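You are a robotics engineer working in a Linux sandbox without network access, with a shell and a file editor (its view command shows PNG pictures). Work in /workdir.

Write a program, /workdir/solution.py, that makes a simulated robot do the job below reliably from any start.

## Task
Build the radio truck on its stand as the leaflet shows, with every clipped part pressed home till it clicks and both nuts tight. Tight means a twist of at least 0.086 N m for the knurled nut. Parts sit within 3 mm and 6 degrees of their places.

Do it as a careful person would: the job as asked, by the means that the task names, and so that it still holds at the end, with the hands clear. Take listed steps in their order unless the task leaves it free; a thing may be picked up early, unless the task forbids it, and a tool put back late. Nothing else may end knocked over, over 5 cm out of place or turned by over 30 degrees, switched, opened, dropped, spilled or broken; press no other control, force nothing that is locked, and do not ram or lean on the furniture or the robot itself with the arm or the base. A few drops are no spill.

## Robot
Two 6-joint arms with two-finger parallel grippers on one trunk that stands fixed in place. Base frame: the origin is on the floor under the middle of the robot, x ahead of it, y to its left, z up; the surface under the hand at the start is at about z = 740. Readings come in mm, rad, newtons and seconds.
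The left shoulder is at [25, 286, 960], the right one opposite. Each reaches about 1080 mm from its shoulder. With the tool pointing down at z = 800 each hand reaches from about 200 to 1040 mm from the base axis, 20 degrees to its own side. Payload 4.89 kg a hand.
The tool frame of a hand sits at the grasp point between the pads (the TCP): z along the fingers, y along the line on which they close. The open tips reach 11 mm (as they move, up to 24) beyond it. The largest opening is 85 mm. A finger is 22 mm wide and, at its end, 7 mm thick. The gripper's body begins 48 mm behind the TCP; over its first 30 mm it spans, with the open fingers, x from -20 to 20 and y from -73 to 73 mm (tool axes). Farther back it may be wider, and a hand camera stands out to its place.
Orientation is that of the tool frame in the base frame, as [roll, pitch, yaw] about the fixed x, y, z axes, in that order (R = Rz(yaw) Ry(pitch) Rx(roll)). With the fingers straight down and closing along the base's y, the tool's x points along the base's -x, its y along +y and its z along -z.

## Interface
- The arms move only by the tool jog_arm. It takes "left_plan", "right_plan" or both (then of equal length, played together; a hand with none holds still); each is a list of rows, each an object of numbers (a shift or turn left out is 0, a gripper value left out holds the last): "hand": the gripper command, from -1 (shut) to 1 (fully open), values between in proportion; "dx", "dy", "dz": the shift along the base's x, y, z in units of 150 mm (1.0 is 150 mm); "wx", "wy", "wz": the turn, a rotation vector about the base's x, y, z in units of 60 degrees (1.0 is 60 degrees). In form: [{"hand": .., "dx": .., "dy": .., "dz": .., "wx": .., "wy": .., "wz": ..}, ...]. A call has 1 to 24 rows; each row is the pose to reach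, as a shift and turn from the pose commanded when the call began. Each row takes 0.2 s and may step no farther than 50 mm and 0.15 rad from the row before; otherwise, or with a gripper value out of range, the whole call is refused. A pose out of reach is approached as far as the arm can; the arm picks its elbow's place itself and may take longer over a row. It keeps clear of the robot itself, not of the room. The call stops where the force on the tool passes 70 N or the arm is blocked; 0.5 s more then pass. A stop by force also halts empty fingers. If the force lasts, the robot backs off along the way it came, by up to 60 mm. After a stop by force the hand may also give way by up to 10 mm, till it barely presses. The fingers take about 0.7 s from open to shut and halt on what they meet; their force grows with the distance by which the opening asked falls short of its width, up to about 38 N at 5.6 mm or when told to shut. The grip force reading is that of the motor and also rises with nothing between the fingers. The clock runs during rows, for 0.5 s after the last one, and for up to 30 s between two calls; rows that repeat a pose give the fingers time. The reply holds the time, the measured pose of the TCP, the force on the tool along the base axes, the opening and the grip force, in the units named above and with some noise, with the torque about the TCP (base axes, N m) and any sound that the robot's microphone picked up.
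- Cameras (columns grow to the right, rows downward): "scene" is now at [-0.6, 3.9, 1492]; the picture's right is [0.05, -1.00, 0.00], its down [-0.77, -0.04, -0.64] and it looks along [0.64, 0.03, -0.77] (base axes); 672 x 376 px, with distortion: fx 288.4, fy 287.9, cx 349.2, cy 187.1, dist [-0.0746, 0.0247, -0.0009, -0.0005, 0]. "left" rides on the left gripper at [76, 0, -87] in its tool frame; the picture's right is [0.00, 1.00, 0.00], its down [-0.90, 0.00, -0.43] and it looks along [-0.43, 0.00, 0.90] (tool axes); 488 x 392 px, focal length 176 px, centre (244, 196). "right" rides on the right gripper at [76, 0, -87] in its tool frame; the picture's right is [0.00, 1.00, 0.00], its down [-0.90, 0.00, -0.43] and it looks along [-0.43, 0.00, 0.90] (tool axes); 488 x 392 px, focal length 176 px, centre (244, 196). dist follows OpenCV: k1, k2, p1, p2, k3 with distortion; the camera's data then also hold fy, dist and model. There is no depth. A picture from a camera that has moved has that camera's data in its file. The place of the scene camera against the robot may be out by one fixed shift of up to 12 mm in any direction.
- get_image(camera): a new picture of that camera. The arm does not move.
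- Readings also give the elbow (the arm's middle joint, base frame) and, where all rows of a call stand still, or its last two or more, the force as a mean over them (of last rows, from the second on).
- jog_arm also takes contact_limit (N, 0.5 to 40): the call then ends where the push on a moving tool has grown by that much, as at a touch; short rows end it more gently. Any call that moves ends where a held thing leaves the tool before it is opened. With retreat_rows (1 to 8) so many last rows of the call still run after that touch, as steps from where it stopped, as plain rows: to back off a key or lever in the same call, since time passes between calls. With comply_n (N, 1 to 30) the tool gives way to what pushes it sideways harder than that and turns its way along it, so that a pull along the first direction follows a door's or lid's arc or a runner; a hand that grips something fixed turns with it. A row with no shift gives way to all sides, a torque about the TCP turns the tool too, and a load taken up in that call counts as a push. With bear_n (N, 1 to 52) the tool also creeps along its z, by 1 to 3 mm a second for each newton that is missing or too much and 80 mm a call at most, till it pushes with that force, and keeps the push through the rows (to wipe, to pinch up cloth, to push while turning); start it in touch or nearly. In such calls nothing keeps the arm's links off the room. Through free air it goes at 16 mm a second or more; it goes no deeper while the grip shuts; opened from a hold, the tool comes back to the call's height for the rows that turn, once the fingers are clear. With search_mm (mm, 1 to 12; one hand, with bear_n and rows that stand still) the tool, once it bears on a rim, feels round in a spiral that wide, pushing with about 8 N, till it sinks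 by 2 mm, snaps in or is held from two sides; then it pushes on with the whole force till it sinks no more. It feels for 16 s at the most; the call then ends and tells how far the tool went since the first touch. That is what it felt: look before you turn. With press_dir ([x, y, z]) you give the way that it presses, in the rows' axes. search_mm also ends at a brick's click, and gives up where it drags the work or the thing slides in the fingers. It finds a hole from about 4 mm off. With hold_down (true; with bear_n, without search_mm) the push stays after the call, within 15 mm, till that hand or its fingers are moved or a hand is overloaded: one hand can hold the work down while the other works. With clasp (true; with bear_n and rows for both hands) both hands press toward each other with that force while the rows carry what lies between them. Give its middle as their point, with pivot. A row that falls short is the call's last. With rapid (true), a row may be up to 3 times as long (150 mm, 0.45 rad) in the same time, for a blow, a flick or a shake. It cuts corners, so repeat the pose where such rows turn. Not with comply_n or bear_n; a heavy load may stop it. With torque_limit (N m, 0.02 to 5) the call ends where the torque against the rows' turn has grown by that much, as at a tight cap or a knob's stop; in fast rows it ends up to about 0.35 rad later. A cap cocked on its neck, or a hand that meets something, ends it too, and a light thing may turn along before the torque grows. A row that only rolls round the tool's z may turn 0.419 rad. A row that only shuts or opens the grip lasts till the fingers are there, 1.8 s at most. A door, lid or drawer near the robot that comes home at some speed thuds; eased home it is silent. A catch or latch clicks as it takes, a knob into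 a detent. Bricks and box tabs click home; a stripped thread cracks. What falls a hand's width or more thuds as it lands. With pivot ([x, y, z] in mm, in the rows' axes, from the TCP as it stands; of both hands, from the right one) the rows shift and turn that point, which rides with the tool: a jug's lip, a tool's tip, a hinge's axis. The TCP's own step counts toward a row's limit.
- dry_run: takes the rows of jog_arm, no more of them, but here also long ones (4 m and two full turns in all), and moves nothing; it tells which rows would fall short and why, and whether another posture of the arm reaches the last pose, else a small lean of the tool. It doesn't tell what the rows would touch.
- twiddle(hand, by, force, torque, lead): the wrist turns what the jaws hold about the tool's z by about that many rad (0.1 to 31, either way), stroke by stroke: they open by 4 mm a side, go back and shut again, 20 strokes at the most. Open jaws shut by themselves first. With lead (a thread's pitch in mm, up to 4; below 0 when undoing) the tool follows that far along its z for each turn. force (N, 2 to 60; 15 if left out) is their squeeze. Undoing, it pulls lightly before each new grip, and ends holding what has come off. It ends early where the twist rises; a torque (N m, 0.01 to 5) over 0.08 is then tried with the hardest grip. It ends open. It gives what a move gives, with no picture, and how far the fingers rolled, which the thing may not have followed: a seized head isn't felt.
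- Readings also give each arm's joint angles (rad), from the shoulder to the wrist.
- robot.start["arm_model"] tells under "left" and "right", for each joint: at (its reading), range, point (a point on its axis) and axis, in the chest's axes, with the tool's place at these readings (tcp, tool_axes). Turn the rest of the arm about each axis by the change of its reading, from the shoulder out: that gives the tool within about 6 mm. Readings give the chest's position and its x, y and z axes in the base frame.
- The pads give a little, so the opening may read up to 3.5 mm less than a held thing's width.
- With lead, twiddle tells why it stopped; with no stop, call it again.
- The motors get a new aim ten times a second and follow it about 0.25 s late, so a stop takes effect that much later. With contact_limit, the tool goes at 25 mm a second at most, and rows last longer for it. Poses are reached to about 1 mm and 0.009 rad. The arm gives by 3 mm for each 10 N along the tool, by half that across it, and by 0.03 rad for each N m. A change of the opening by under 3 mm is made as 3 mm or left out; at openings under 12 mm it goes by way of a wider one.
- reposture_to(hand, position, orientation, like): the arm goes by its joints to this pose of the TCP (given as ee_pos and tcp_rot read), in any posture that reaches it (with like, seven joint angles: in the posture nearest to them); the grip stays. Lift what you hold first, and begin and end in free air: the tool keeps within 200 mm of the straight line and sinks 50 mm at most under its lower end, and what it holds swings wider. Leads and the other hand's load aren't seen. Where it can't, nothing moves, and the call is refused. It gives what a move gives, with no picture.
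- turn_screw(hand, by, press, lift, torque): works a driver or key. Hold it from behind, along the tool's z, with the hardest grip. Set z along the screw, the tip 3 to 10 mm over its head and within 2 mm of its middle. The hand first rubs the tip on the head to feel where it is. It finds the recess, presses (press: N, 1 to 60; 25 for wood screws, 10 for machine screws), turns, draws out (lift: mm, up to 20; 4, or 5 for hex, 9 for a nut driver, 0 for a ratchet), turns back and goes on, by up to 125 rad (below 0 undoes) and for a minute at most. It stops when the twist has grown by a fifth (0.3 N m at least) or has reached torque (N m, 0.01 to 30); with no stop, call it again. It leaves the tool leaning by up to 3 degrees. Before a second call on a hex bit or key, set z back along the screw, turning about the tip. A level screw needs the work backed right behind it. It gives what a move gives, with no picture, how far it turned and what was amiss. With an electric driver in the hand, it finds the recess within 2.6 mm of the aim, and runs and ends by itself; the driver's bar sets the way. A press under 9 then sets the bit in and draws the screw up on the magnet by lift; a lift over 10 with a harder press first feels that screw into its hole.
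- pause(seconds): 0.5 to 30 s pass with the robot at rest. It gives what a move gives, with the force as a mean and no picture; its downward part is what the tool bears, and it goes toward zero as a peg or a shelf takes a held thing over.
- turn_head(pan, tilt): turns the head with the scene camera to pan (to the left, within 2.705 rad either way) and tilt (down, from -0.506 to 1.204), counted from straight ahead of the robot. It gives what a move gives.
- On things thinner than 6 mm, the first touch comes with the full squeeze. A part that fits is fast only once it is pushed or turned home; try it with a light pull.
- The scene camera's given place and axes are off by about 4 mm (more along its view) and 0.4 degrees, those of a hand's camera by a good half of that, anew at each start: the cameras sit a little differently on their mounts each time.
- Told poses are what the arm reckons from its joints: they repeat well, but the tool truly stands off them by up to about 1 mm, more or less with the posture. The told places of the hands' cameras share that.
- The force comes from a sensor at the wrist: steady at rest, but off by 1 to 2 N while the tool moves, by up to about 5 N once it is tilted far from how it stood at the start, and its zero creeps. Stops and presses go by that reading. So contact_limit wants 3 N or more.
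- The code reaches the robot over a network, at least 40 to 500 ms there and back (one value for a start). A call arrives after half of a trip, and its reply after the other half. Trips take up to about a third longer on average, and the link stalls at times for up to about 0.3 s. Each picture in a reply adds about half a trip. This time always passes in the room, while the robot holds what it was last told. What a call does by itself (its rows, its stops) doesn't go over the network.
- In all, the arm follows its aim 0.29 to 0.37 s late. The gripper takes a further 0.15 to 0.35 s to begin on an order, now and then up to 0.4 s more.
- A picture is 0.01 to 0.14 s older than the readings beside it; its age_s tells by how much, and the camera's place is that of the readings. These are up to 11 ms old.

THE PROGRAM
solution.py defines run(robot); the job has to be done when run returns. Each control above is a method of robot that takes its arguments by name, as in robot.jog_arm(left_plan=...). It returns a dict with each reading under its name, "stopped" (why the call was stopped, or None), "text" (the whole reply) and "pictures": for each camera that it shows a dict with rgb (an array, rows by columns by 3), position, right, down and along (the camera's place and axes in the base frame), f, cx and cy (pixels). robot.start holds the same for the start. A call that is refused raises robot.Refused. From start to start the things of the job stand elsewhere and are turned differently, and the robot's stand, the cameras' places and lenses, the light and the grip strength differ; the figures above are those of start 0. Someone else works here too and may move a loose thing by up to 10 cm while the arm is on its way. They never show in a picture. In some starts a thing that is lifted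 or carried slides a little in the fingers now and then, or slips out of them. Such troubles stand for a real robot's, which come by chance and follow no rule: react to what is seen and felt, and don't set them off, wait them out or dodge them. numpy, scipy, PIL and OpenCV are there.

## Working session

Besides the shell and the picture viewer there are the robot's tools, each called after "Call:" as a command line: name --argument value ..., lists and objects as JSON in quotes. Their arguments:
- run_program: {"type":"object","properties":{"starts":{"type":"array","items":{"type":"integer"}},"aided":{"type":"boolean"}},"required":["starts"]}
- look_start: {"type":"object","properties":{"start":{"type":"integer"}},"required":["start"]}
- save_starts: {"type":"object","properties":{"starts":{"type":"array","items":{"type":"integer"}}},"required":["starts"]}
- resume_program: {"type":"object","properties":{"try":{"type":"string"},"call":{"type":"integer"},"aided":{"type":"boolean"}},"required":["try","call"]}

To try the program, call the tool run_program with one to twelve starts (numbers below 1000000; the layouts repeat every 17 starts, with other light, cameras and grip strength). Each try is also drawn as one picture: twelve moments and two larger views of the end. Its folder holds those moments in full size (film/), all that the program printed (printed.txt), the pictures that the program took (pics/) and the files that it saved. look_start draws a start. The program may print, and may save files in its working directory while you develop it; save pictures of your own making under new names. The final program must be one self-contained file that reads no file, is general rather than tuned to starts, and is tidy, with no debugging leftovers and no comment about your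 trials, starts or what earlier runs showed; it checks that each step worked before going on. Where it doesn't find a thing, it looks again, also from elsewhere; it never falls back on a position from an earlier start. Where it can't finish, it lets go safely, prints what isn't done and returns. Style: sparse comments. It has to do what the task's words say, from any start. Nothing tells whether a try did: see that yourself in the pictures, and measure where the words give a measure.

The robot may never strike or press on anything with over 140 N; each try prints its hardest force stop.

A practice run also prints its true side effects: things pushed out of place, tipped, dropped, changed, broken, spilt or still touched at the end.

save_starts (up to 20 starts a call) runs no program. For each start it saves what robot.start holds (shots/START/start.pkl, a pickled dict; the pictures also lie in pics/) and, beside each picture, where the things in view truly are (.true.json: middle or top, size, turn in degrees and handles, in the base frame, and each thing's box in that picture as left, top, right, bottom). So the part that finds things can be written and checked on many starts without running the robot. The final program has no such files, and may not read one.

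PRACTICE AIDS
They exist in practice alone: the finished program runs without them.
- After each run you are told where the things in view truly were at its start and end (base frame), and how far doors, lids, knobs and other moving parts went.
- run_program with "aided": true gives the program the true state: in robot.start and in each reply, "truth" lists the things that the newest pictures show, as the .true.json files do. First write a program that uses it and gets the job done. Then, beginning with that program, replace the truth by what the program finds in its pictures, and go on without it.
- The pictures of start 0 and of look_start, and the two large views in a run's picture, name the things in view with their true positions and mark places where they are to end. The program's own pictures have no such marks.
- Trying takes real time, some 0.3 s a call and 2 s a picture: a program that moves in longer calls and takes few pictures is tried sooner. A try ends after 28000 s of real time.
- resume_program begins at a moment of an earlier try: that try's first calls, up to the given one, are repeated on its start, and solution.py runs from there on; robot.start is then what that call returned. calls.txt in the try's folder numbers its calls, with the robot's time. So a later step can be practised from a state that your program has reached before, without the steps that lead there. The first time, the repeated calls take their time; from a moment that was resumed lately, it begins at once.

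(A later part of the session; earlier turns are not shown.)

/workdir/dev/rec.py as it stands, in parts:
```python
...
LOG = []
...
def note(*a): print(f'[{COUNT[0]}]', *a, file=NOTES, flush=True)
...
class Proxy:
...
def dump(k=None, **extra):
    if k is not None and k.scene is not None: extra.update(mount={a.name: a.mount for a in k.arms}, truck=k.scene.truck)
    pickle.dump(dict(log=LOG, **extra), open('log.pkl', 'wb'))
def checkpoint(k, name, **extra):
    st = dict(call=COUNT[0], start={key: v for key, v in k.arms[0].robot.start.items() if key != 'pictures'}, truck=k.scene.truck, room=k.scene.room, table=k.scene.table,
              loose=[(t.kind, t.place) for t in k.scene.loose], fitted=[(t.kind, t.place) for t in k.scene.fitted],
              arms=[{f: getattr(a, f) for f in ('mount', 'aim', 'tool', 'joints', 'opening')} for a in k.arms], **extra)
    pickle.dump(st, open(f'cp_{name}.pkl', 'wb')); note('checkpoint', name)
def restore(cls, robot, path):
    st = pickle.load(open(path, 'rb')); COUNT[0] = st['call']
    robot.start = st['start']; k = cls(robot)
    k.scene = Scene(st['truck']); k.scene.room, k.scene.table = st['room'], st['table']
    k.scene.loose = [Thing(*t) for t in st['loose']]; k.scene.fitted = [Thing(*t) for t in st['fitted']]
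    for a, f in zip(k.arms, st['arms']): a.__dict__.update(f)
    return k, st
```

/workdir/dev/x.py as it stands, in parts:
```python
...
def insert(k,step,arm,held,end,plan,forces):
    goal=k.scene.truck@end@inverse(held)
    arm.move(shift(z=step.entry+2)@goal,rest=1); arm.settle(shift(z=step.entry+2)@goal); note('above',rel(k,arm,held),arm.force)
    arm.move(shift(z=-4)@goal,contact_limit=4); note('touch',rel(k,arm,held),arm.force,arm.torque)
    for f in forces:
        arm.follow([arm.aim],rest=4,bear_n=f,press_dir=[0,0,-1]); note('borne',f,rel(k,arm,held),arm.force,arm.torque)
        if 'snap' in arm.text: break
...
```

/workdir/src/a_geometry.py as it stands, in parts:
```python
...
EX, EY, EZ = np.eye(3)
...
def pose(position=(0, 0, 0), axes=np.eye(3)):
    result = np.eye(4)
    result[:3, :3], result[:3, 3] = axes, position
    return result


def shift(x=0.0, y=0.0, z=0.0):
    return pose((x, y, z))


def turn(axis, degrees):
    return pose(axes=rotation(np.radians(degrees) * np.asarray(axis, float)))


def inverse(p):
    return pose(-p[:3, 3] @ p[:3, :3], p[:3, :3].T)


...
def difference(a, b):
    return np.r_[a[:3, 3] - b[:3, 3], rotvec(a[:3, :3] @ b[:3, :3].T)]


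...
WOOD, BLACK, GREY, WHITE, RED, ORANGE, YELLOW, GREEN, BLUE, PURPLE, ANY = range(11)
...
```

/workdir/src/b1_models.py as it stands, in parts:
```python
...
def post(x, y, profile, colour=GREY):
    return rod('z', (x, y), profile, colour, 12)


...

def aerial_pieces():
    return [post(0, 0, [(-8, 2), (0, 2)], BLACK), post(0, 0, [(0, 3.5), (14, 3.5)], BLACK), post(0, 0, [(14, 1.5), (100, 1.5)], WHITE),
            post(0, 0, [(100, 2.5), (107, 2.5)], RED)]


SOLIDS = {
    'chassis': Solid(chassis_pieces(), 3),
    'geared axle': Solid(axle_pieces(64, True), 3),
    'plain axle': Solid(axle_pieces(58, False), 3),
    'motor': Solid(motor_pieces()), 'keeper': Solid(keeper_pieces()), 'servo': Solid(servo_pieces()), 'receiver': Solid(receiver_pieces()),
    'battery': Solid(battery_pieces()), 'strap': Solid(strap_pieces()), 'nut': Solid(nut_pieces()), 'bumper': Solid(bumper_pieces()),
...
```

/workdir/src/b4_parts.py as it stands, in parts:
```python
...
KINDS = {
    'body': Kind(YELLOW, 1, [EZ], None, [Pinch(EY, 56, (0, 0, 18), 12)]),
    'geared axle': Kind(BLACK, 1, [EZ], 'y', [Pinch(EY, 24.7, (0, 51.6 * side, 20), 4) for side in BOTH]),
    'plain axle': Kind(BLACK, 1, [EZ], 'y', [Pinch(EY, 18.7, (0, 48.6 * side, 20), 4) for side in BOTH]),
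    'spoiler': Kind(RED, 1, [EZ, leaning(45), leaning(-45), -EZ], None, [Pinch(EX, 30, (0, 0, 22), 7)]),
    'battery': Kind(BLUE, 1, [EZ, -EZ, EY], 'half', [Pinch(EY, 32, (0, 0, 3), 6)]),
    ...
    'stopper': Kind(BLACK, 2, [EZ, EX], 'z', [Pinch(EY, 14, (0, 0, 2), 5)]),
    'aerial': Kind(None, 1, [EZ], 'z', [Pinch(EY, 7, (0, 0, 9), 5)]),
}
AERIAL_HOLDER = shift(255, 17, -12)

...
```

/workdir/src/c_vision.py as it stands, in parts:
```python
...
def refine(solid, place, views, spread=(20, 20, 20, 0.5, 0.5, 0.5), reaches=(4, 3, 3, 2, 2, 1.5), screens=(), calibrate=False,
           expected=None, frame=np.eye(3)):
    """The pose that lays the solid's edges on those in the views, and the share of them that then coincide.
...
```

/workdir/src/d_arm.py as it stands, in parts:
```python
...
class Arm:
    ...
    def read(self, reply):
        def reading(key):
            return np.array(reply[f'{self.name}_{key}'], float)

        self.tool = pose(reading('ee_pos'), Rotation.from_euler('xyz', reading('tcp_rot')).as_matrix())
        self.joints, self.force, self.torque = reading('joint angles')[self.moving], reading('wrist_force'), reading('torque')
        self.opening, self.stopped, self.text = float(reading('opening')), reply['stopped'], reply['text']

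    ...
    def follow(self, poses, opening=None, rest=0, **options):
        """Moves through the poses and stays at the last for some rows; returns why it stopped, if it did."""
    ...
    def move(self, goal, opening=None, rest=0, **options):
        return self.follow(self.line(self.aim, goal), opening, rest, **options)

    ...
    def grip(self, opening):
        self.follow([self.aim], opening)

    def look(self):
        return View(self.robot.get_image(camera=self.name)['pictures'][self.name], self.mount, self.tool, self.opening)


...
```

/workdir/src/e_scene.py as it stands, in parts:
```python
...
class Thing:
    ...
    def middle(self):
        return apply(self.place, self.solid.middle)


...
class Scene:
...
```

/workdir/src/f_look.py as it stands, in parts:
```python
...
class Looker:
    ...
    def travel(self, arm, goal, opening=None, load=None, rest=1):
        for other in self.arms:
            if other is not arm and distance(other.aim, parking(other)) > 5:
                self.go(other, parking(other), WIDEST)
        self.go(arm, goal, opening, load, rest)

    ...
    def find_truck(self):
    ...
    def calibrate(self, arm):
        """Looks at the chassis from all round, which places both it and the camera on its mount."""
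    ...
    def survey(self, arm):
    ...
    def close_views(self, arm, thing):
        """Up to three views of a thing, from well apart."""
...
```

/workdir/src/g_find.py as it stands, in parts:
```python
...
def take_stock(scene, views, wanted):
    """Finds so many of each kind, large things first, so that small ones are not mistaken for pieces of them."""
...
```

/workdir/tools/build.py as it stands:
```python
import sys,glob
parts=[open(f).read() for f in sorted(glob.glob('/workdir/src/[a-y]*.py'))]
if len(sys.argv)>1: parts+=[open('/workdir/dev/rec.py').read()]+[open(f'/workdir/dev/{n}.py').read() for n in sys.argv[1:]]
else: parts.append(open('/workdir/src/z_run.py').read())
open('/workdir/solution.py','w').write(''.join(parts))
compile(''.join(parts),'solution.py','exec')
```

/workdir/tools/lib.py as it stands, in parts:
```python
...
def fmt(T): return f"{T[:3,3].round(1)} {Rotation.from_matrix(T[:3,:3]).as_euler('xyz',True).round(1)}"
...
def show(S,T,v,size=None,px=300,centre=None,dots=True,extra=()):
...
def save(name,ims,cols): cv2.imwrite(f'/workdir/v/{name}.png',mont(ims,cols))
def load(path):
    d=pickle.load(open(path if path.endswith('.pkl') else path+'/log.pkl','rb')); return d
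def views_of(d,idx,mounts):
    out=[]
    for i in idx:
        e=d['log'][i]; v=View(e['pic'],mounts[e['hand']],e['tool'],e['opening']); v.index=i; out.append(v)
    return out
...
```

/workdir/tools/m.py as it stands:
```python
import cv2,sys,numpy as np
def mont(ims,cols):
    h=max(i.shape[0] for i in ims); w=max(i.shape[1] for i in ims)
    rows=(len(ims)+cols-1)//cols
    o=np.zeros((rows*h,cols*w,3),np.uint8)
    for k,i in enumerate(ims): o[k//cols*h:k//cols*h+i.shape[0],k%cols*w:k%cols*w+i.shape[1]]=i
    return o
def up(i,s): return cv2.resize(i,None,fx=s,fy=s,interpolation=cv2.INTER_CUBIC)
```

```bash
cd /workdir && cat runs/022_start0/notes.txt | grep -v 'settled\|hover\| at \|gripped' | cut -c1-170
```

```text
[503] ===== stopper right [ 0.   0.  21.5] [180.   0.   0.] 1.3 0.7
[511] sight 1 held [-0.42 -0.01 -0.02  0.   -0.41 -0.  ] 0.66 truck [ 0.52  0.12  0.09 -0.01  0.02  0.02] 0.48
[512] above [-105.8    0.5   62.8] [  0.5   0.2 -60.3] [0.1 0.5 0.7]
[513]     jog_arm {'contact_limit': 4} -> stopped in row 1 (right hand): touch | 
[513] touch [-106.1    0.7   53. ] [  0.5   0.3 -60.3] [0.2 0.6 1.3] [-0.05 -0.02  0.  ]
[514] borne 16 [-106.3    0.9   52.7] [  0.3   0.1 -60.3] [-2.3 -2.4 15.7] [-0.06  0.04  0.01]
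[515] borne 18 [-106.5    1.1   52.6] [  0.3   0.1 -60.3] [-3.  -2.8 18.2] [-0.08  0.04 -0.01]
[516] borne 20 [-106.4    1.    52.6] [  0.3   0.1 -60.3] [-3.4 -2.9 20.2] [-0.11  0.04  0.01]
[517] borne 22 [-106.5    1.2   52.3] [  0.2   0.2 -60.3] [-3.5 -1.  21.2] [-0.08  0.05  0.  ]
[518]     jog_arm {'bear_n': 24} ->  | heard: snap
[518] borne 24 [-106.4    1.4   49.6] [  0.2   0.2 -60.3] [-2.5 -0.6 21.5] [-0.1   0.    0.02]
[519] released [583.8 146.  851.4] [-179.9   -0.1 -149.8] [-0.2  0.5  0.5]
[520]   off aim [ -0.5   -0.3  -10.8   -0.27   0.24  -0.06] [0.4 0.5 0.5]
[520] checkpoint 15
[520] ===== stopper right [-2.5  0.  21.5] [180.   0.   0.] 2.2 1.2
[528] sight 3 held [-0.3   0.01  0.05 -0.    0.39 -0.  ] 0.66 truck [ 0.19 -0.32  0.2   0.    0.   -0.41] 0.48
[529] above [104.1  -0.1  62.8] [   0.    -0.1 -179.9] [0.5 0.3 0.4]
[530]     jog_arm {'contact_limit': 4} -> stopped in row 1 (right hand): touch | 
[530] touch [104.    0.   52.7] [   0.    -0.1 -179.9] [0.  0.5 2.1] [-0.03 -0.03  0.  ]
[531] borne 16 [103.9   0.3  52.5] [  -0.1   -0.1 -179.9] [-3.1 -1.3 16. ] [-0.07  0.05  0.01]
[532] borne 18 [103.8   0.4  52.4] [  -0.1   -0.1 -179.9] [-3.7 -1.8 16.6] [-0.09  0.1   0.01]
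[533] borne 20 [103.8   0.5  52.4] [  -0.1   -0.1 -179.9] [-4.9 -2.5 21.1] [-0.07  0.1   0.01]
[534] borne 22 [103.7   0.5  52.2] [  -0.1   -0.1 -179.9] [-4.8 -2.6 20.9] [-0.06  0.11  0.02]
[535] borne 24 [103.5   0.6  50.5] [  -0.2   -0.2 -179.9] [-4.9 -0.3 20.8] [-0.02  0.05  0.02]
[536]     jog_arm {'bear_n': 26} ->  | heard: snap
[536] borne 26 [103.5   0.1  47.1] [  -0.2   -0.4 -179.8] [-4.3 -0.2 23.5] [0.04 0.11 0.03]
[537] released [583.8 -66.1 849.5] [179.9   0.   90.3] [ 0.2 -0.2  0.8]
[538]   off aim [ 0.4  -0.5  -9.9  -0.4   0.41 -0.  ] [-0.1  0.4  0. ]
[538] checkpoint 16
[538] ===== aerial right [-7.3  0.  29.2] [180. -20.   0.] 5.3 20.7
[546] sight 5 held [ 0.03  0.04 -0.29  0.13 -1.29  0.06] 0.6 truck [-0.36  0.74  0.23  0.05  0.01  0.35] 0.49
[547]   off aim [-0.22 -0.3   3.89 -0.29  0.13 -0.07] [ 0.8 -3.4  9.9]
[548]   off aim [ 1.08  0.2   3.09  0.14  0.13 -0.1 ] [ 1.5 -2.1 16.3]
[548] above [65.7 28.  68.1] [ -0.2  -0.  -60.1] [ 1.5 -2.1 16.3]
[549]     jog_arm {'contact_limit': 4} -> stopped in row 1 (right hand): touch | 
[549] touch [65.7 27.8 67.3] [ -0.3   0.  -60.1] [-0.2 -0.6  6.6] [ 0.11  0.21 -0.09]
[550] borne 6 [65.7 27.9 67.6] [ -0.2   0.1 -60.1] [ 2.8 -1.1  5.8] [ 0.1   0.02 -0.05]
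[551] borne 8 [65.6 27.9 67.4] [ -0.2   0.  -60.1] [ 2.9 -1.8  9.8] [ 0.09  0.12 -0.08]
[552] borne 10 [65.6 27.9 67.4] [ -0.2   0.  -60.1] [ 2.8 -1.1  9.7] [ 0.01  0.11 -0.04]
[553] borne 12 [65.6 27.9 67.2] [ -0.2   0.  -60.1] [ 2.6 -1.7 12.1] [ 0.05  0.16 -0.06]
[554] borne 14 [65.5 28.1 66.9] [ -0.2  -0.1 -60.1] [ 1.9 -1.5 14.4] [-0.05  0.18 -0.04]
[555] borne 16 [65.4 28.2 66.9] [ -0.2  -0.1 -60.1] [ 1.8 -1.9 15.2] [-0.01  0.2  -0.06]
[556] borne 18 [65.3 28.1 66.5] [ -0.2  -0.2 -60.1] [ 1.6 -2.1 17.5] [-0.03  0.24 -0.05]
[557]     jog_arm {'bear_n': 20} ->  | heard: pop, pop
[557] borne 20 [65.2 29.  66. ] [ -0.1   0.  -60.1] [ 3.5 -2.2 19.2] [ 0.02  0.16 -0.06]
[558] borne 22 [65.1 29.1 65.9] [ -0.1   0.  -60.1] [ 3.1 -2.1 21.7] [-0.04  0.17 -0.03]
[559]     jog_arm {} ->  | heard: snap, snap
[559] released [619.3 -21.1 875.9] [ 179.6  -21.4 -149.5] [ 1.  -0.7  0.6]
[560]   off aim [-2.1  -0.5  -9.8  -0.03  0.05 -0.  ] [ 0.8 -0.9  0.3]
[566] result [6, 7, 8] [65.8 27.4 56.4] [  0.2   0.1 -59.9] 0.71 truck [582.6  40.  780.7] [ -0.1   0.1 -89.9]
[566] checkpoint 17
```

```bash
cd /workdir && for r in 003 004 005; do echo $r $(ls runs/${r}_start0/pics | grep png | wc -l); done; python - <<'E'
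import sys; sys.path.insert(0,'tools')
from m import *
import glob
fs=sorted(glob.glob('runs/003_start0/pics/*.png'))+sorted(glob.glob('runs/004_start0/pics/*.png'))
ims=[]
for f in fs[:80]:
    im=cv2.resize(cv2.imread(f),(150,120),interpolation=cv2.INTER_AREA); cv2.putText(im,f[5:8]+' '+f.split('/')[-1][:7],(2,12),0,.4,(0,0,255),1); ims.append(im)
cv2.imwrite('v/a.png',mont(ims,10))
E
```

```text
003 21
004 18
005 41
```

View /workdir/v/a.png

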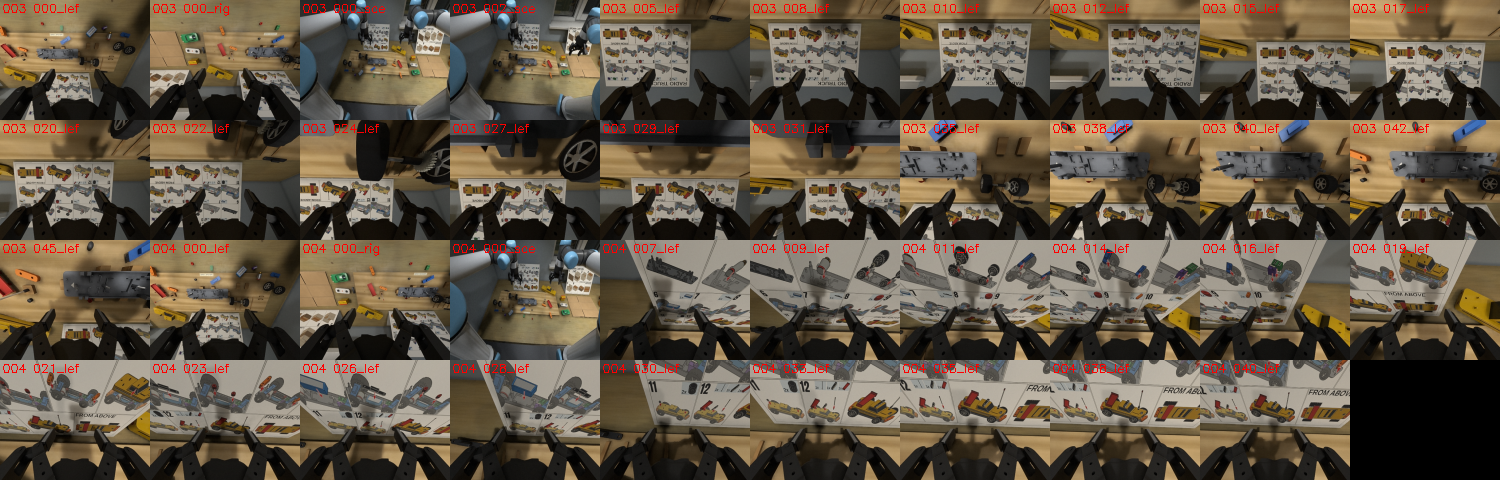

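```bash
cd /workdir && python - <<'E'
import sys; sys.path.insert(0,'tools')
from m import *
ims=[up(cv2.convertScaleAbs(cv2.imread(f'runs/004_start0/pics/{n}_left.png'),alpha=1.7)[:240],2.8) for n in ('030','033')]
cv2.imwrite('v/a.png',mont(ims,1))
E
```

```text
(no output)
```

View /workdir/v/a.png

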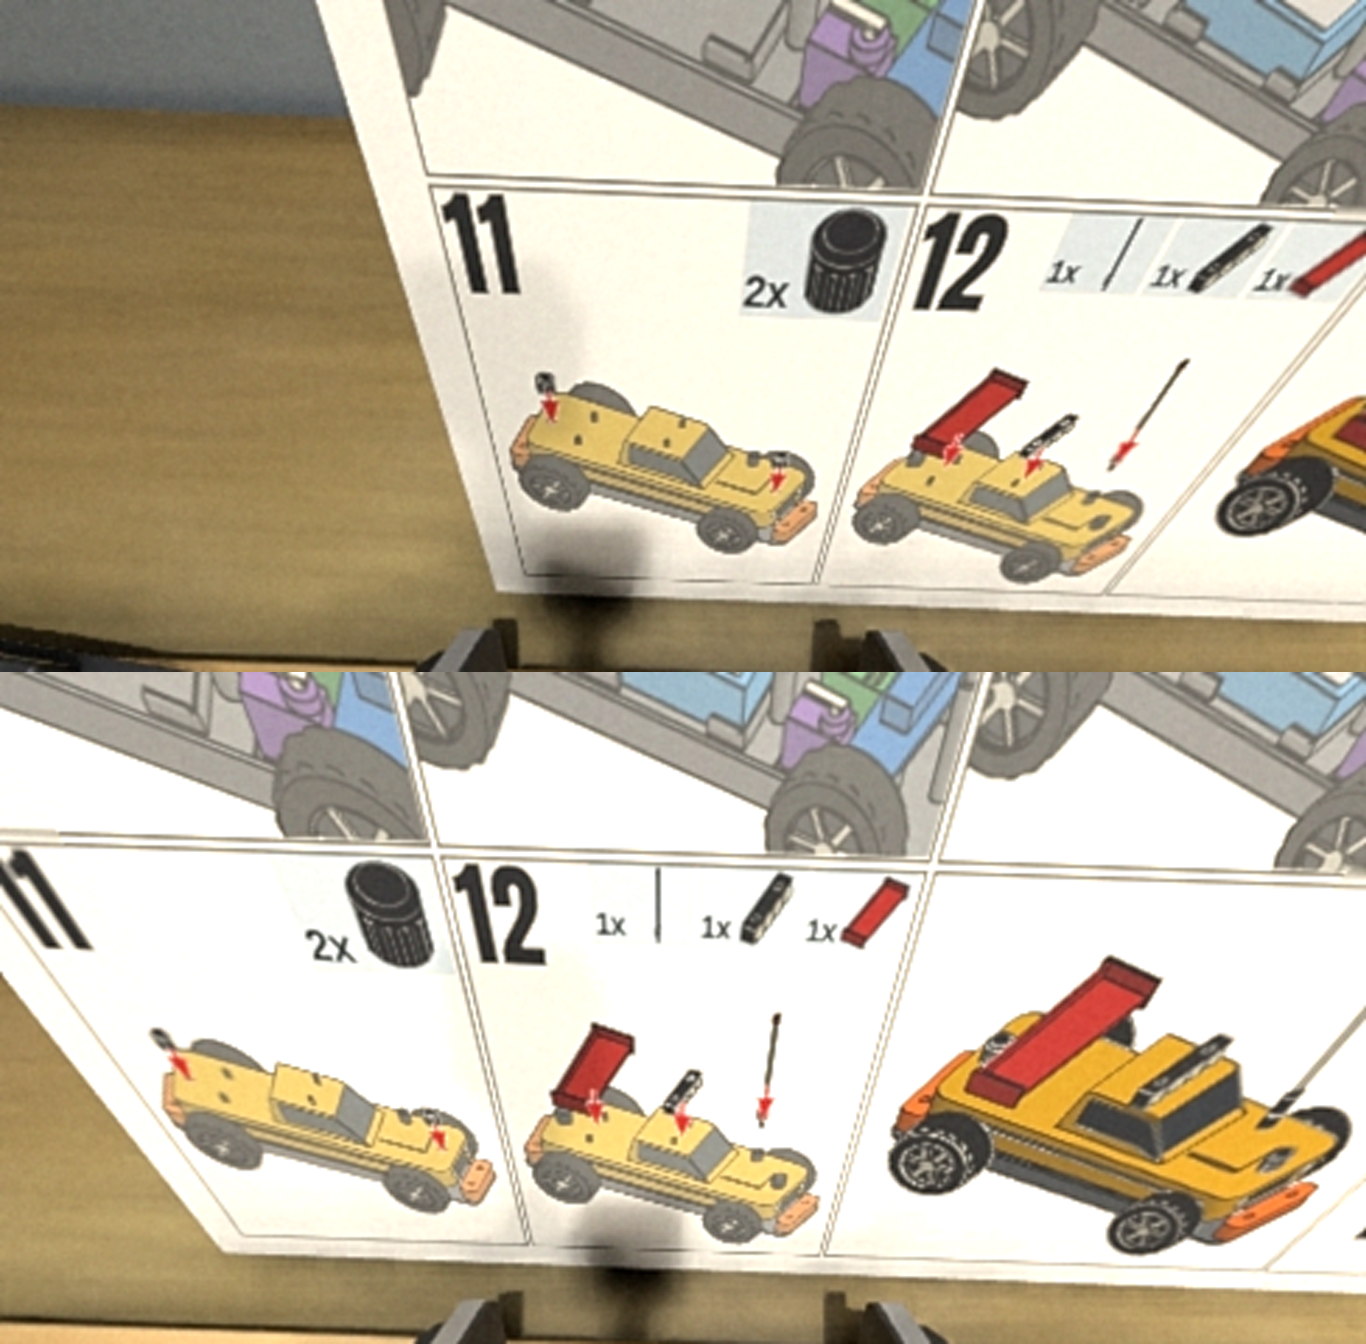

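```bash
cd /workdir && grep -h '=====\|touch \|borne\|heard' runs/013_start0/notes.txt runs/014_start0/notes.txt | cut -c1-150 | grep -v jog_arm; cat > dev/e3.py <<'E'
def run(robot):
    now=robot.start
    robot=Proxy(robot); k,st=restore(Builder,robot,'/workdir/runs/022_start0/cp_17.pkl')
    for a in k.arms: a.read(now); a.aim=a.tool
    arm=k.arms[1]
    t=k.scene.fitted.pop(); t.place=k.scene.truck@shift(66,27,57); k.scene.loose.append(t)
    tool=t.place@turn(EZ,-60)@pose((-7.3,0,29.2),Rotation.from_euler('xyz',[180,-20,0],True).as_matrix())
    k.travel(arm,tool@shift(z=-20),22,rest=1); arm.move(tool,rest=1); arm.grip(0); t0=arm.tool
    def say(t): note(t,difference(arm.tool,t0)*[1,1,1,57,57,57],arm.force,arm.torque,arm.opening)
    say('start')
    for f in (3,6,8,10,12,14,16):
        arm.follow([arm.aim],rest=4,bear_n=f,press_dir=[0,0,-1]); say(f)
        if 'snap' in arm.text: break
    arm.grip(12); say('open'); arm.look()
    arm.grip(0); say('shut')
    for i in range(14):
        arm.move(shift(z=1)@arm.aim,rest=1); say('up')
E
python tools/build.py x e3
```

```text
[182] ===== motor left [ 5.   0.  17.4] [180.   0. 180.] 4.4 0.9
[194] touch [-68.5   0.6  13.6] [-0.2  0.  -0.1] [ 0.4 -0.5  1.7] [0.04 0.02 0.01]
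[195] borne [-68.5   0.9  12.8] [-0.6  0.1 -0.2] [-3.8  1.5 20.1] [0.18 0.38 0.01]
[204] ===== geared axle left [  0.  -51.6  40.1] [180.   0. 180.] 1.6 0.3
[214] touch [-87.3   0.2  15.3] [ 0.9 -0.  -0.1] [0.1 0.  1.7] [-0.02 -0.06  0.01]
[215] borne [-87.3   0.2  15.4] [ 1.1 -0.  -0.1] [-1.9  1.   8.7] [-0.03 -0.16  0.01]
[224] ===== plain axle left [  0.  -48.6  40.4] [180.   0. 180.] 1.7 0.5
[234] touch [84.3  0.5 14.4] [-0.3  0.2  0.3] [-1.1 -0.5  1.6] [ 0.08 -0.17  0.01]
[235] borne [84.6  0.5 14.1] [0.3 0.2 0.3] [-2.7  0.5  9.3] [ 0.14 -0.33  0.05]
[244] ===== keeper left [ 0.   0.  27.6] [180.   0.   0.] 1.3 0.2
[260] touch [-88.1  -0.5  28.6] [   0.     0.1 -179.8] [ 0.1 -0.8  2.6] [ 0.13 -0.01  0.  ]
[261] borne [-88.   -0.1  27.3] [   0.    -0.  -179.8] [-4.7  1.2 20.6] [0.16 0.1  0.  ]
[270] ===== keeper left [-5.4  0.  29.1] [180.  20. 180.] 6.5 3.7
[285] touch [84.8 -0.4 35.4] [-0.  -0.3 -0. ] [ 0.2 -3.1  1.1] [ 0.07 -0.03 -0.06]
[286] borne [85.6 -0.5 27.1] [ 0.1 -0.4 -0.1] [-4.8 -2.7 18.3] [0.05 0.   0.06]
[295] ===== receiver left [ 0.   0.  27.8] [180.   0.   0.] 5.4 5.6
[311] touch [55.3 14.7  8.8] [   0.1   -0.1 -179.8] [-0.4 -1.1  2.9] [ 0.12 -0.08  0.03]
[312] borne [55.6 15.   7.5] [  -0.3   -0.  -179.8] [-6.   2.6 21. ] [0.18 0.12 0.02]
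[321] ===== servo left [ 0.   0.  16.5] [180.   0. 180.] 3.6 1.0
[338] touch [ 54.9 -15.8  18.5] [ 0.2 -0.   0. ] [-1.  -1.   0.9] [ 0.11 -0.1   0.01]
[339] borne [ 55.2 -16.3  15. ] [ 0.3 -0.4 -0.1] [-8.2 -0.2 19.4] [ 0.03 -0.02  0.05]
[348] ===== battery left [ 0.   0.  20.6] [180.   0.   0.] 2.3 0.2
[364] touch [-6.9  0.4  9. ] [ -0.4  -0.  180. ] [-0.9 -0.8  1.7] [ 0.07 -0.08  0.01]
[365] borne [-7.1  0.6  8.5] [ -0.3   0.5 179.9] [-3.   0.4  9.9] [-0.13  0.02 -0.03]
[374] ===== strap left [ 0.  0. 29.] [180.   0.   0.] 1.5 0.2
[391] touch [-8.3  0.5 17.8] [   0.1    0.  -179.9] [-0.4 -0.3  1.9] [ 0.02 -0.09  0.02]
[392] borne [-7.9  0.6 17.5] [   0.1    0.3 -180. ] [-1.9  0.6  9.7] [-0.07 -0.06 -0.03]
```

Call:
resume_program --try "022_start0" --call 566

```text
start 0: the program ran to its end; ended at 1505 s after 26 calls; force stops 0; side effects: truck aerial is still touched; picture: runs/023_start0/film.png
truly, at the start (base frame, mm): geared axle middle [643.0, 257.0, 784.0], turned -7.0 degrees; plain axle middle [546.0, 477.0, 778.0], turned -17.0 degrees; battery pack middle [450.0, 255.0, 762.0], turned 134.0 degrees; battery strap middle [750.0, 391.0, 760.0], turned -97.0 degrees; truck body middle [783.0, -307.0, 780.0], turned -119.0 degrees; truck motor middle [472.0, 368.0, 766.0], turned 88.0 degrees; axle keeper middle [499.0, 95.0, 766.0], turned 31.0 degrees; axle keeper middle [467.0, 470.0, 759.0], turned 171.0 degrees; steering servo middle [427.0, 333.0, 755.0], turned 109.0 degrees; receiver middle [429.0, 75.0, 748.0], turned 174.0 degrees; knurled nut middle [406.0, -38.0, 746.0], turned 69.0 degrees; knurled nut middle [639.0, -17.0, 760.0], turned 81.0 degrees; bumper middle [559.0, -204.0, 762.0], turned 159.0 degrees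; bumper middle [449.0, -282.0, 760.0], turned -71.0 degrees; post stopper middle [640.0, -230.0, 761.0], turned 103.0 degrees; post stopper middle [495.0, -32.0, 761.0], turned 117.0 degrees
truly, at the end (base frame, mm): geared axle middle [582.0, 127.0, 794.0], turned -90.0 degrees; plain axle middle [582.0, -46.0, 794.0], turned -90.0 degrees; truck body middle [583.0, 40.0, 836.0], turned -90.0 degrees; bumper middle [583.0, 169.0, 789.0], turned 90.0 degrees; bumper middle [582.0, -89.0, 789.0], turned 90.0 degrees; post stopper middle [582.0, -64.0, 841.0], turned 35.0 degrees; post stopper middle [583.0, 146.0, 833.0], turned 144.0 degrees; spoiler middle [567.0, -285.0, 771.0], turned 113.0 degrees; aerial tube middle [610.0, -24.0, 895.0], turned -88.0 degrees; truck chassis middle [583.0, 40.0, 806.0], turned -90.0 degrees; truck job board middle [605.0, 40.0, 763.0], turned -90.0 degrees; radio truck leaflet middle [873.0, 72.0, 873.0], turned -90.0 degrees
```

```bash
cd /workdir && cat runs/023_start0/notes.txt | grep -v 'off aim' | cut -c1-170
```

```text
[569] start [0. 0. 0. 0. 0. 0.] [ 1.1 -0.9  1.3] [ 0.13  0.05 -0.06] 8.6
[570] 3 [ 0.4   0.1  -0.8  -0.06  0.1   0.11] [ 1.3 -1.   3.9] [ 0.13  0.05 -0.06] 8.6
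[571] 6 [ 0.5   0.2  -1.1  -0.06  0.1  -0.  ] [ 1.2 -1.   5.6] [ 0.1   0.11 -0.06] 8.6
[572] 8 [ 0.4  0.3 -1.3  0.   0.   0. ] [ 2.7 -1.1  7.6] [ 0.1   0.1  -0.06] 8.6
[573] 10 [ 0.6   0.3  -1.6  -0.11  0.2   0.11] [ 0.5 -1.9 10.1] [ 0.1   0.19 -0.07] 8.6
[574] 12 [ 0.5   0.3  -1.7  -0.06 -0.03  0.02] [ 2.  -1.8 10.7] [ 0.1   0.1  -0.06] 8.6
[575]     jog_arm {'bear_n': 14} ->  | heard: pop, snap
[575] 14 [ 1.1   0.3  -3.2  -0.1  -0.06  0.16] [ 2.3 -1.8 12.8] [ 0.04  0.13 -0.02] 8.6
[576] open [ 1.3   0.2  -2.6   0.04  0.15  0.08] [ 0.9 -1.1  0.7] [ 0.15  0.05 -0.06] 11.5
[578] shut [ 1.3   0.1  -2.6   0.09  0.05  0.08] [ 0.7 -1.3  0.9] [ 0.15  0.01 -0.06] 8.6
[579] up [ 1.5   0.3  -3.9   0.19  0.11  0.04] [ 3.3 -1.7  7.9] [ 0.15  0.2  -0.04] 8.6
[580] up [ 1.4   0.3  -3.9   0.19  0.11  0.04] [ 2.8 -1.6  5.5] [ 0.21  0.11 -0.06] 8.6
[581] up [ 1.2   0.3  -3.8   0.12  0.    0.08] [ 3.3 -1.3  3.2] [ 0.22  0.01 -0.06] 8.6
[582] up [ 1.2   0.3  -3.7   0.12  0.    0.08] [ 3.1 -1.4  3.5] [ 0.23 -0.03 -0.04] 8.6
[583] up [ 0.6   0.2  -3.4   0.18 -0.09  0.08] [ 4.  -0.8  1.4] [ 0.2  -0.04 -0.05] 8.6
[584] up [ 0.    0.3  -2.8   0.03 -0.05  0.11] [ 2.8 -0.9  0.5] [ 0.16 -0.09 -0.04] 8.6
[585] up [ 0.2   0.3  -1.9  -0.    0.    0.11] [ 1.3 -0.6  0.4] [ 0.07  0.   -0.04] 8.6
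[586] up [ 0.4   0.   -0.7  -0.06  0.1   0.11] [ 1.  -0.5  0.2] [ 0.04  0.02 -0.05] 8.6
[587] up [ 0.4   0.2   0.3  -0.16  0.04  0.04] [ 0.9 -0.7 -0.9] [ 0.03  0.   -0.06] 8.6
[588] up [ 0.3   0.2   1.2  -0.16  0.04  0.04] [ 1.  -0.2 -0.7] [-0.01  0.01 -0.05] 8.6
[589] up [ 0.4   0.4   2.5  -0.16  0.04  0.04] [ 0.9 -0.2 -0.5] [ 0.04 -0.01 -0.07] 8.6
[590] up [ 0.2   0.2   3.1  -0.16  0.04  0.04] [ 0.9 -0.4 -0.7] [ 0.04  0.   -0.08] 8.6
[591] up [ 0.3   0.5   4.2  -0.2   0.01  0.06] [ 1.   0.1 -1.2] [-0.04  0.   -0.06] 8.6
[592] up [ 0.2   0.1   5.   -0.2   0.01  0.06] [ 0.9  0.7 -0.9] [-0.06 -0.01 -0.05] 9.4
```

```bash
cd /workdir && cat > dev/e3.py <<'E'
def run(robot):
    now=robot.start
    robot=Proxy(robot); k,st=restore(Builder,robot,'/workdir/runs/022_start0/cp_17.pkl')
    for a in k.arms: a.read(now); a.aim=a.tool
    arm=k.arms[0]; t0=arm.tool
    def say(t): note(t,difference(arm.tool,t0)*[1,1,1,57,57,57],arm.force,arm.opening)
    say('start')
    for f in (14,20,24,28,32,36):
        arm.follow([arm.aim],rest=5,bear_n=f,press_dir=[0,0,-1]); say(f)
        if 'snap' in arm.text: break
    arm.follow([arm.aim],rest=12,bear_n=1,press_dir=[0,0,-1]); say(1)
    for i in range(6):
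        arm.move(shift(z=1.5)@arm.aim,rest=1); say('up')
E
python tools/build.py x e3
```

```text
(no output)
```

Call:
resume_program --try "013_start0" --call 194

```text
start 0: the program ran to its end; ended at 479 s after 13 calls; force stops 0; side effects: truck motor is still touched; picture: runs/024_start0/film.png
truly, at the start (base frame, mm): geared axle middle [643.0, 257.0, 784.0], turned -7.0 degrees; plain axle middle [546.0, 477.0, 778.0], turned -17.0 degrees; battery pack middle [450.0, 255.0, 762.0], turned 134.0 degrees; battery strap middle [750.0, 391.0, 760.0], turned -97.0 degrees; truck body middle [783.0, -307.0, 780.0], turned -119.0 degrees; truck motor middle [472.0, 368.0, 766.0], turned 88.0 degrees; axle keeper middle [499.0, 95.0, 766.0], turned 31.0 degrees; axle keeper middle [467.0, 470.0, 759.0], turned 171.0 degrees; steering servo middle [427.0, 333.0, 755.0], turned 109.0 degrees; receiver middle [429.0, 75.0, 748.0], turned 174.0 degrees; knurled nut middle [406.0, -38.0, 746.0], turned 69.0 degrees; knurled nut middle [639.0, -17.0, 760.0], turned 81.0 degrees; bumper middle [559.0, -204.0, 762.0], turned 159.0 degrees; bumper middle [449.0, -282.0, 760.0], turned -71.0 degrees; post stopper middle [640.0, -230.0, 761.0], turned 103.0 degrees; post stopper middle [495.0, -32.0, 761.0], turned 117.0 degrees
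truly, at the end (base frame, mm): geared axle middle [643.0, 257.0, 784.0], turned -7.0 degrees; plain axle middle [546.0, 477.0, 778.0], turned -17.0 degrees; battery pack middle [450.0, 255.0, 762.0], turned 134.0 degrees; battery strap middle [750.0, 391.0, 760.0], turned -97.0 degrees; truck body middle [783.0, -307.0, 780.0], turned -119.0 degrees; truck motor middle [584.0, 108.0, 804.0], turned -90.0 degrees; axle keeper middle [499.0, 95.0, 766.0], turned 31.0 degrees; axle keeper middle [467.0, 471.0, 759.0], turned 171.0 degrees; steering servo middle [427.0, 333.0, 755.0], turned 109.0 degrees; receiver middle [429.0, 75.0, 748.0], turned 174.0 degrees; knurled nut middle [406.0, -38.0, 746.0], turned 69.0 degrees; knurled nut middle [639.0, -17.0, 760.0], turned 81.0 degrees; bumper middle [559.0, -204.0, 762.0], turned 159.0 degrees; bumper middle [449.0, -282.0, 760.0], turned -71.0 degrees; post stopper middle [640.0, -230.0, 761.0], turned 103.0 degrees; post stopper middle [495.0, -32.0, 761.0], turned 117.0 degrees
```

```bash
cd /workdir && cat runs/024_start0/notes.txt | grep -v 'off aim' | cut -c1-170
```

```text
[566] start [0. 0. 0. 0. 0. 0.] [ 0.4 -0.5  1.7] 41.8
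[567] 14 [ 0.1  -0.1  -0.7   0.11  0.17  0.  ] [-2.1  0.5 12.5] 41.8
[568] 20 [ 0.2  -0.2  -0.8   0.12  0.4  -0.11] [-3.4  1.4 19.7] 41.8
[569] 24 [ 0.3  -0.3  -0.8   0.12  0.4  -0.11] [-1.3  1.5 21.9] 41.8
[570] 28 [ 0.4  -0.3  -0.9   0.23  0.51 -0.11] [-2.3  2.3 28.8] 41.8
[571] 32 [ 0.4  -0.4  -1.1   0.23  0.51 -0.11] [-3.6  2.6 33.4] 41.8
[572] 36 [ 0.4  -0.5  -1.1   0.17  0.57 -0.11] [-3.7  3.  35.5] 41.8
[573] 1 [-0.4 -0.5  0.   0.   0.   0. ] [ 0.  -0.5  0.5] 41.8
[574] up [-0.4 -0.3  1.9  0.   0.   0. ] [-0.3 -0.3  0.4] 41.8
[575] up [-0.4 -0.4  3.9  0.   0.   0. ] [ 0.1  0.2 -0.3] 41.8
[576] up [-0.4 -0.4  4.7  0.   0.   0. ] [-0.1 -0.1 -0.1] 41.8
[577] up [-0.4 -0.6  6.6  0.   0.   0. ] [-0.3 -0.2  0.2] 41.8
[578] up [-0.4 -0.5  8.   0.   0.   0. ] [-0.2  0.   0.3] 41.8
[579] up [-0.3 -0.4  9.6  0.   0.   0. ] [ 0.  -0.2 -0.1] 41.8
```

```bash
cd /workdir && cat > /tmp/v2.py <<'E'
exec(open('/workdir/tools/lib.py').read())
ims=[]
for r,idx in (('019',[12,13,14,21]),('022',[4,5,6,7])):
    d=load(f'runs/{r}_start0'); T=d['truck']
    for v in views_of(d,idx,d['mount']):
        if (r,v.index) in (('019',12),('022',4)): P=T@shift(255,15.2,-10.5)
        elif (r,v.index) in (('019',13),('022',5)): P=T@shift(66,27,71)
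        else: P=T@shift(66,27,57)
        im=show(SOLIDS['aerial'],P,v,55,340,(0,0,0),True,[(SOLIDS['body'],T@shift(0,0,44))] if P[2,3]>800 else [])
        ims.append(im); ims.append(show(SOLIDS['aerial'],P,v,55,340,(0,0,0),False))
save('a',ims,4)
E
python /tmp/v2.py
```

```text
(no output)
```

View /workdir/v/a.png

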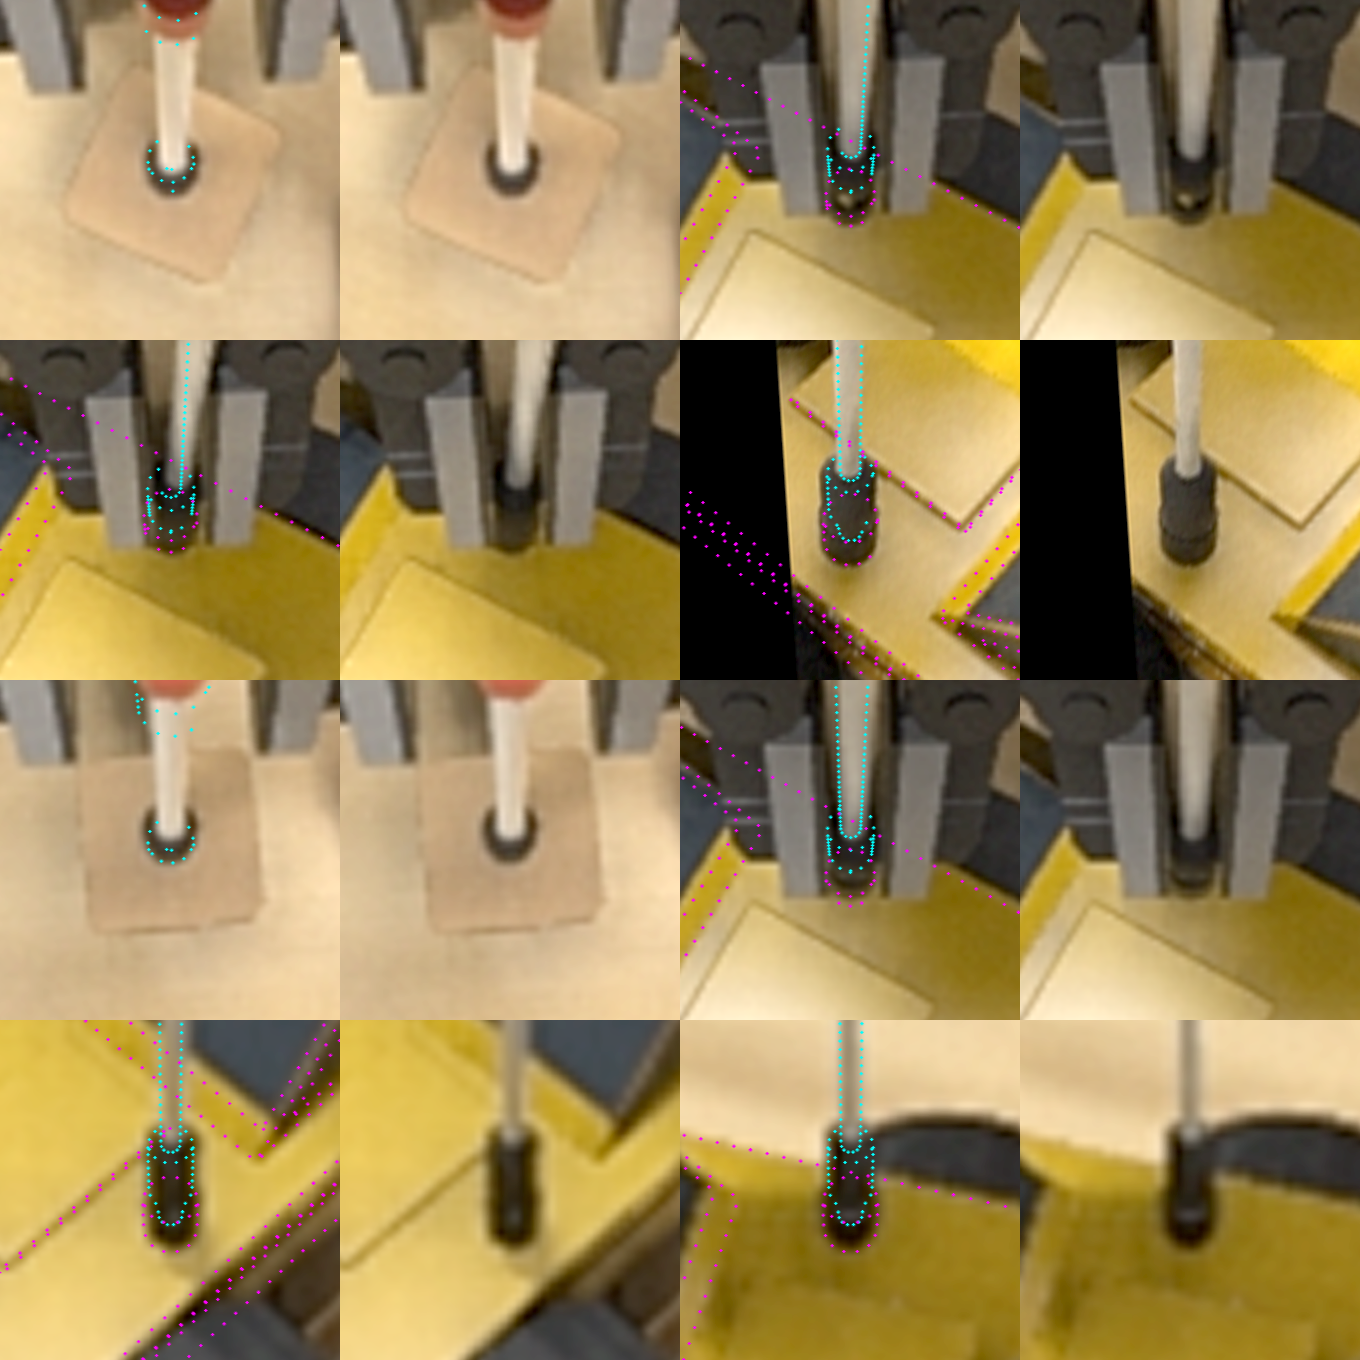

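```bash
cd /workdir && python - <<'E'
s=open('src/b1_models.py').read()
a=s.index('def aerial_pieces'); b=s.index('SOLIDS = {')
s=s[:a]+'''def aerial_pieces():
    return [post(0, 0, [(0, 2), (13, 2)], BLACK), post(0, 0, [(13, 4.1), (29, 4.1)], BLACK), post(0, 0, [(29, 1.6), (119, 1.6)], WHITE),
            post(0, 0, [(119, 2.5), (126, 2.5)], RED)]


'''+s[b:]
open('src/b1_models.py','w').write(s)
E
cat > /tmp/v2.py <<'E'
exec(open('/workdir/tools/lib.py').read())
ims=[]; S=SOLIDS['aerial']
d=load('runs/022_start0'); T=d['truck']; vs=views_of(d,[6,7,8],d['mount'])
P,s=refine(S,T@shift(66,27,45.5),vs,(2,2,3,.03,.03,.001)); print(fmt(inverse(T)@P),s)
for v in vs:
    for c in (20,120): ims.append(show(S,P,v,50,300,(0,0,c)))
st=load('runs/010_start0/cp_close.pkl'); d=load('runs/010_start0'); T=d['truck']
vs=views_of(d,[c for c in st['close'] if c[0]=='aerial'][0][2],d['mount'])
P,s=refine(S,T@shift(255,15.2,-25.5),vs,(2,2,3,.03,.03,.001)); print(fmt(inverse(T)@P),s)
for v in vs:
    for c in (20,120): ims.append(show(S,P,v,50,300,(0,0,c)))
save('a',ims,6)
E
python /tmp/v2.py
```

```text
[65.8 27.2 43.3] [-0.1 -0.  -0. ] 0.7160094156994956
[255.5  17.5 -25.9] [-0.  0. -0.] 0.7447947867446507
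```

View /workdir/v/a.png

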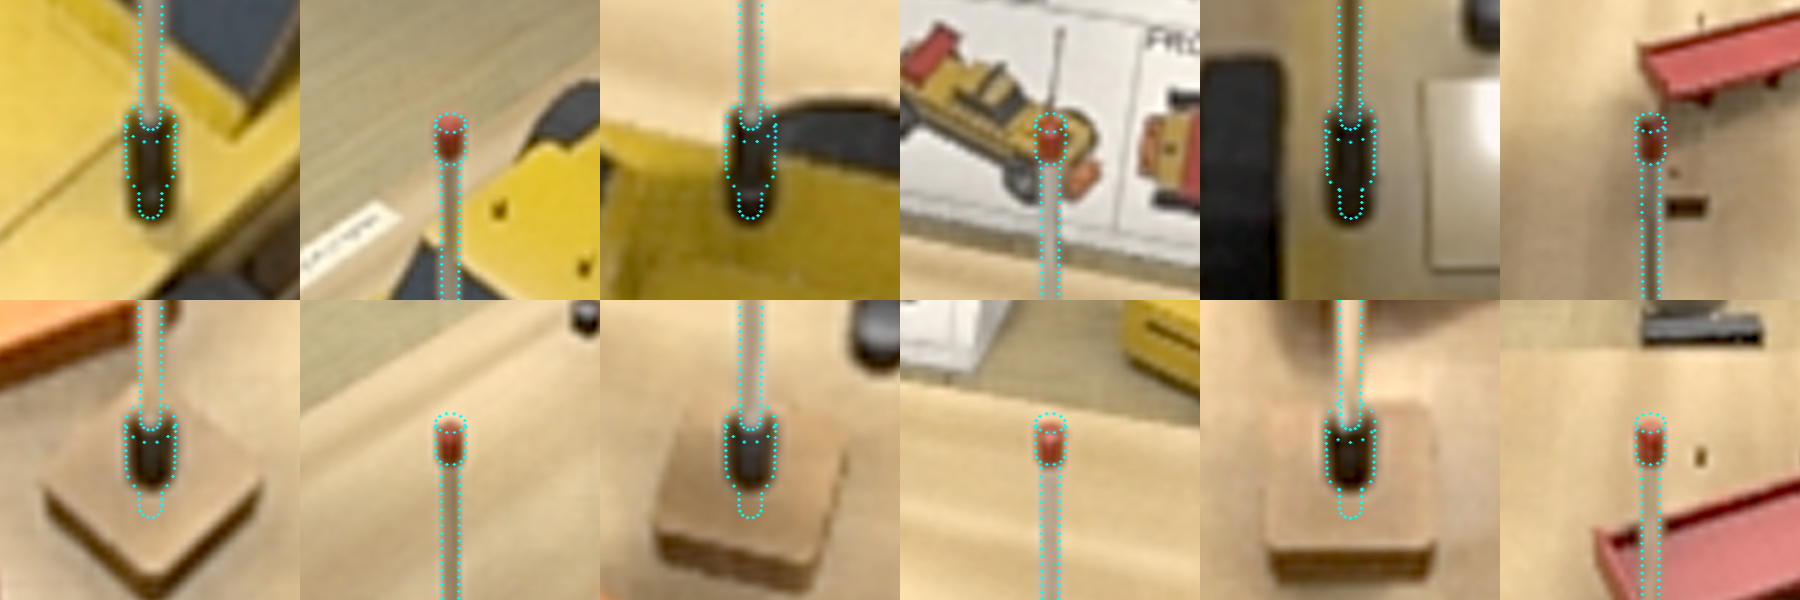

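```bash
cd /workdir && sed -i 's/post(0, 0, \[(29, 1.6), (119, 1.6)\], WHITE)/post(0, 0, [(29, 1.6), (118.5, 1.6)], WHITE)/; s/post(0, 0, \[(119, 2.5), (126, 2.5)\], RED)/post(0, 0, [(118.5, 2.5), (125, 2.5)], RED)/' src/b1_models.py && sed -i "s/AERIAL_HOLDER = shift(255, 17, -12)/AERIAL_HOLDER = shift(255.5, 17.3, -26)/; s/Pinch(EY, 7, (0, 0, 9), 5)/Pinch(EY, 8.2, (0, 0, 23), 5)/" src/b4_parts.py && python - <<'E'
import pickle
d=pickle.load(open('/workdir/runs/010_start0/log.pkl','rb'))
t=d['log'][20]['truth']; print(type(t), t[:2] if t else t)
E
cat > dev/e4.py <<'E'
NAMES={'geared axle':'geared axle','plain axle':'plain axle','battery pack':'battery','battery strap':'strap','truck body':'body','truck motor':'motor','axle keeper':'keeper','steering servo':'servo','receiver':'receiver','knurled nut':'nut','bumper':'bumper','post stopper':'stopper','spoiler':'spoiler','lamp bar':'lamp bar','aerial tube':'aerial'}
def run(robot):
    robot=Proxy(robot); k=Looker(robot)
    try:
        k.scene=Scene(k.find_truck())
        k.scene.loose.append(Thing('aerial',k.scene.truck@AERIAL_HOLDER))
        views=[]
        for a in k.arms[::-1]:
            views+=k.calibrate(a)+k.survey(a)
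        take_stock(k.scene,views,{n:kind.count for n,kind in KINDS.items()})
        checkpoint(k,'stock',survey=[v.index for v in views])
        true=[]
        for e in LOG:
            for t in e['truth'] or []:
                if t['name'] in NAMES and not any(n==NAMES[t['name']] and np.linalg.norm(p-t['middle'])<3 for n,p in true): true.append((NAMES[t['name']],np.array(t['middle'],float)))
        note('true',len(true))
        extra=[Thing(n,pose(p-SOLIDS[n].middle)) for n,p in true if not any(t.kind==n and np.linalg.norm(t.middle-p)<14 for t in k.scene.loose)]
        note('missed',[t.kind for t in extra])
        close=[]
        for t in sorted(k.scene.loose+extra,key=lambda t:-t.middle[1]):
            arm=k.arms[0 if t.middle[1]>k.scene.truck[1,3] else 1]
            vs=k.close_views(arm,t); close.append((t.kind,t.place,[v.index for v in vs],t in extra))
            note(t.kind,len(vs),fmt(t.place))
        checkpoint(k,'close',close=close,true=true)
    finally:
        dump(k); print(len(LOG),time.process_time())
E
python tools/build.py e4; df -h /workdir | tail -1; du -sh runs
```

```text
<class 'list'> [{'name': 'geared axle', 'centre': [643.0, 257.0, 784.0], 'size': [59.0, 128.0, 59.0], 'yaw': -7.0, 'tilt': 0, 'foot_top_z': [754.0, 813.0]}, {'name': 'plain axle', 'centre': [546.0, 477.0, 778.0], 'size': [59.0, 116.0, 59.0], 'yaw': -17.0, 'tilt': 8, 'foot_top_z': [740.0, 815.0]}]
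/dev/vda        252G  2.4G   79G   3% /
814M	runs
```

```bash
cd /workdir && sed -i "s/t\['middle'\]/t['centre']/g" dev/e4.py && python tools/build.py e4
```

```text
(no output)
```

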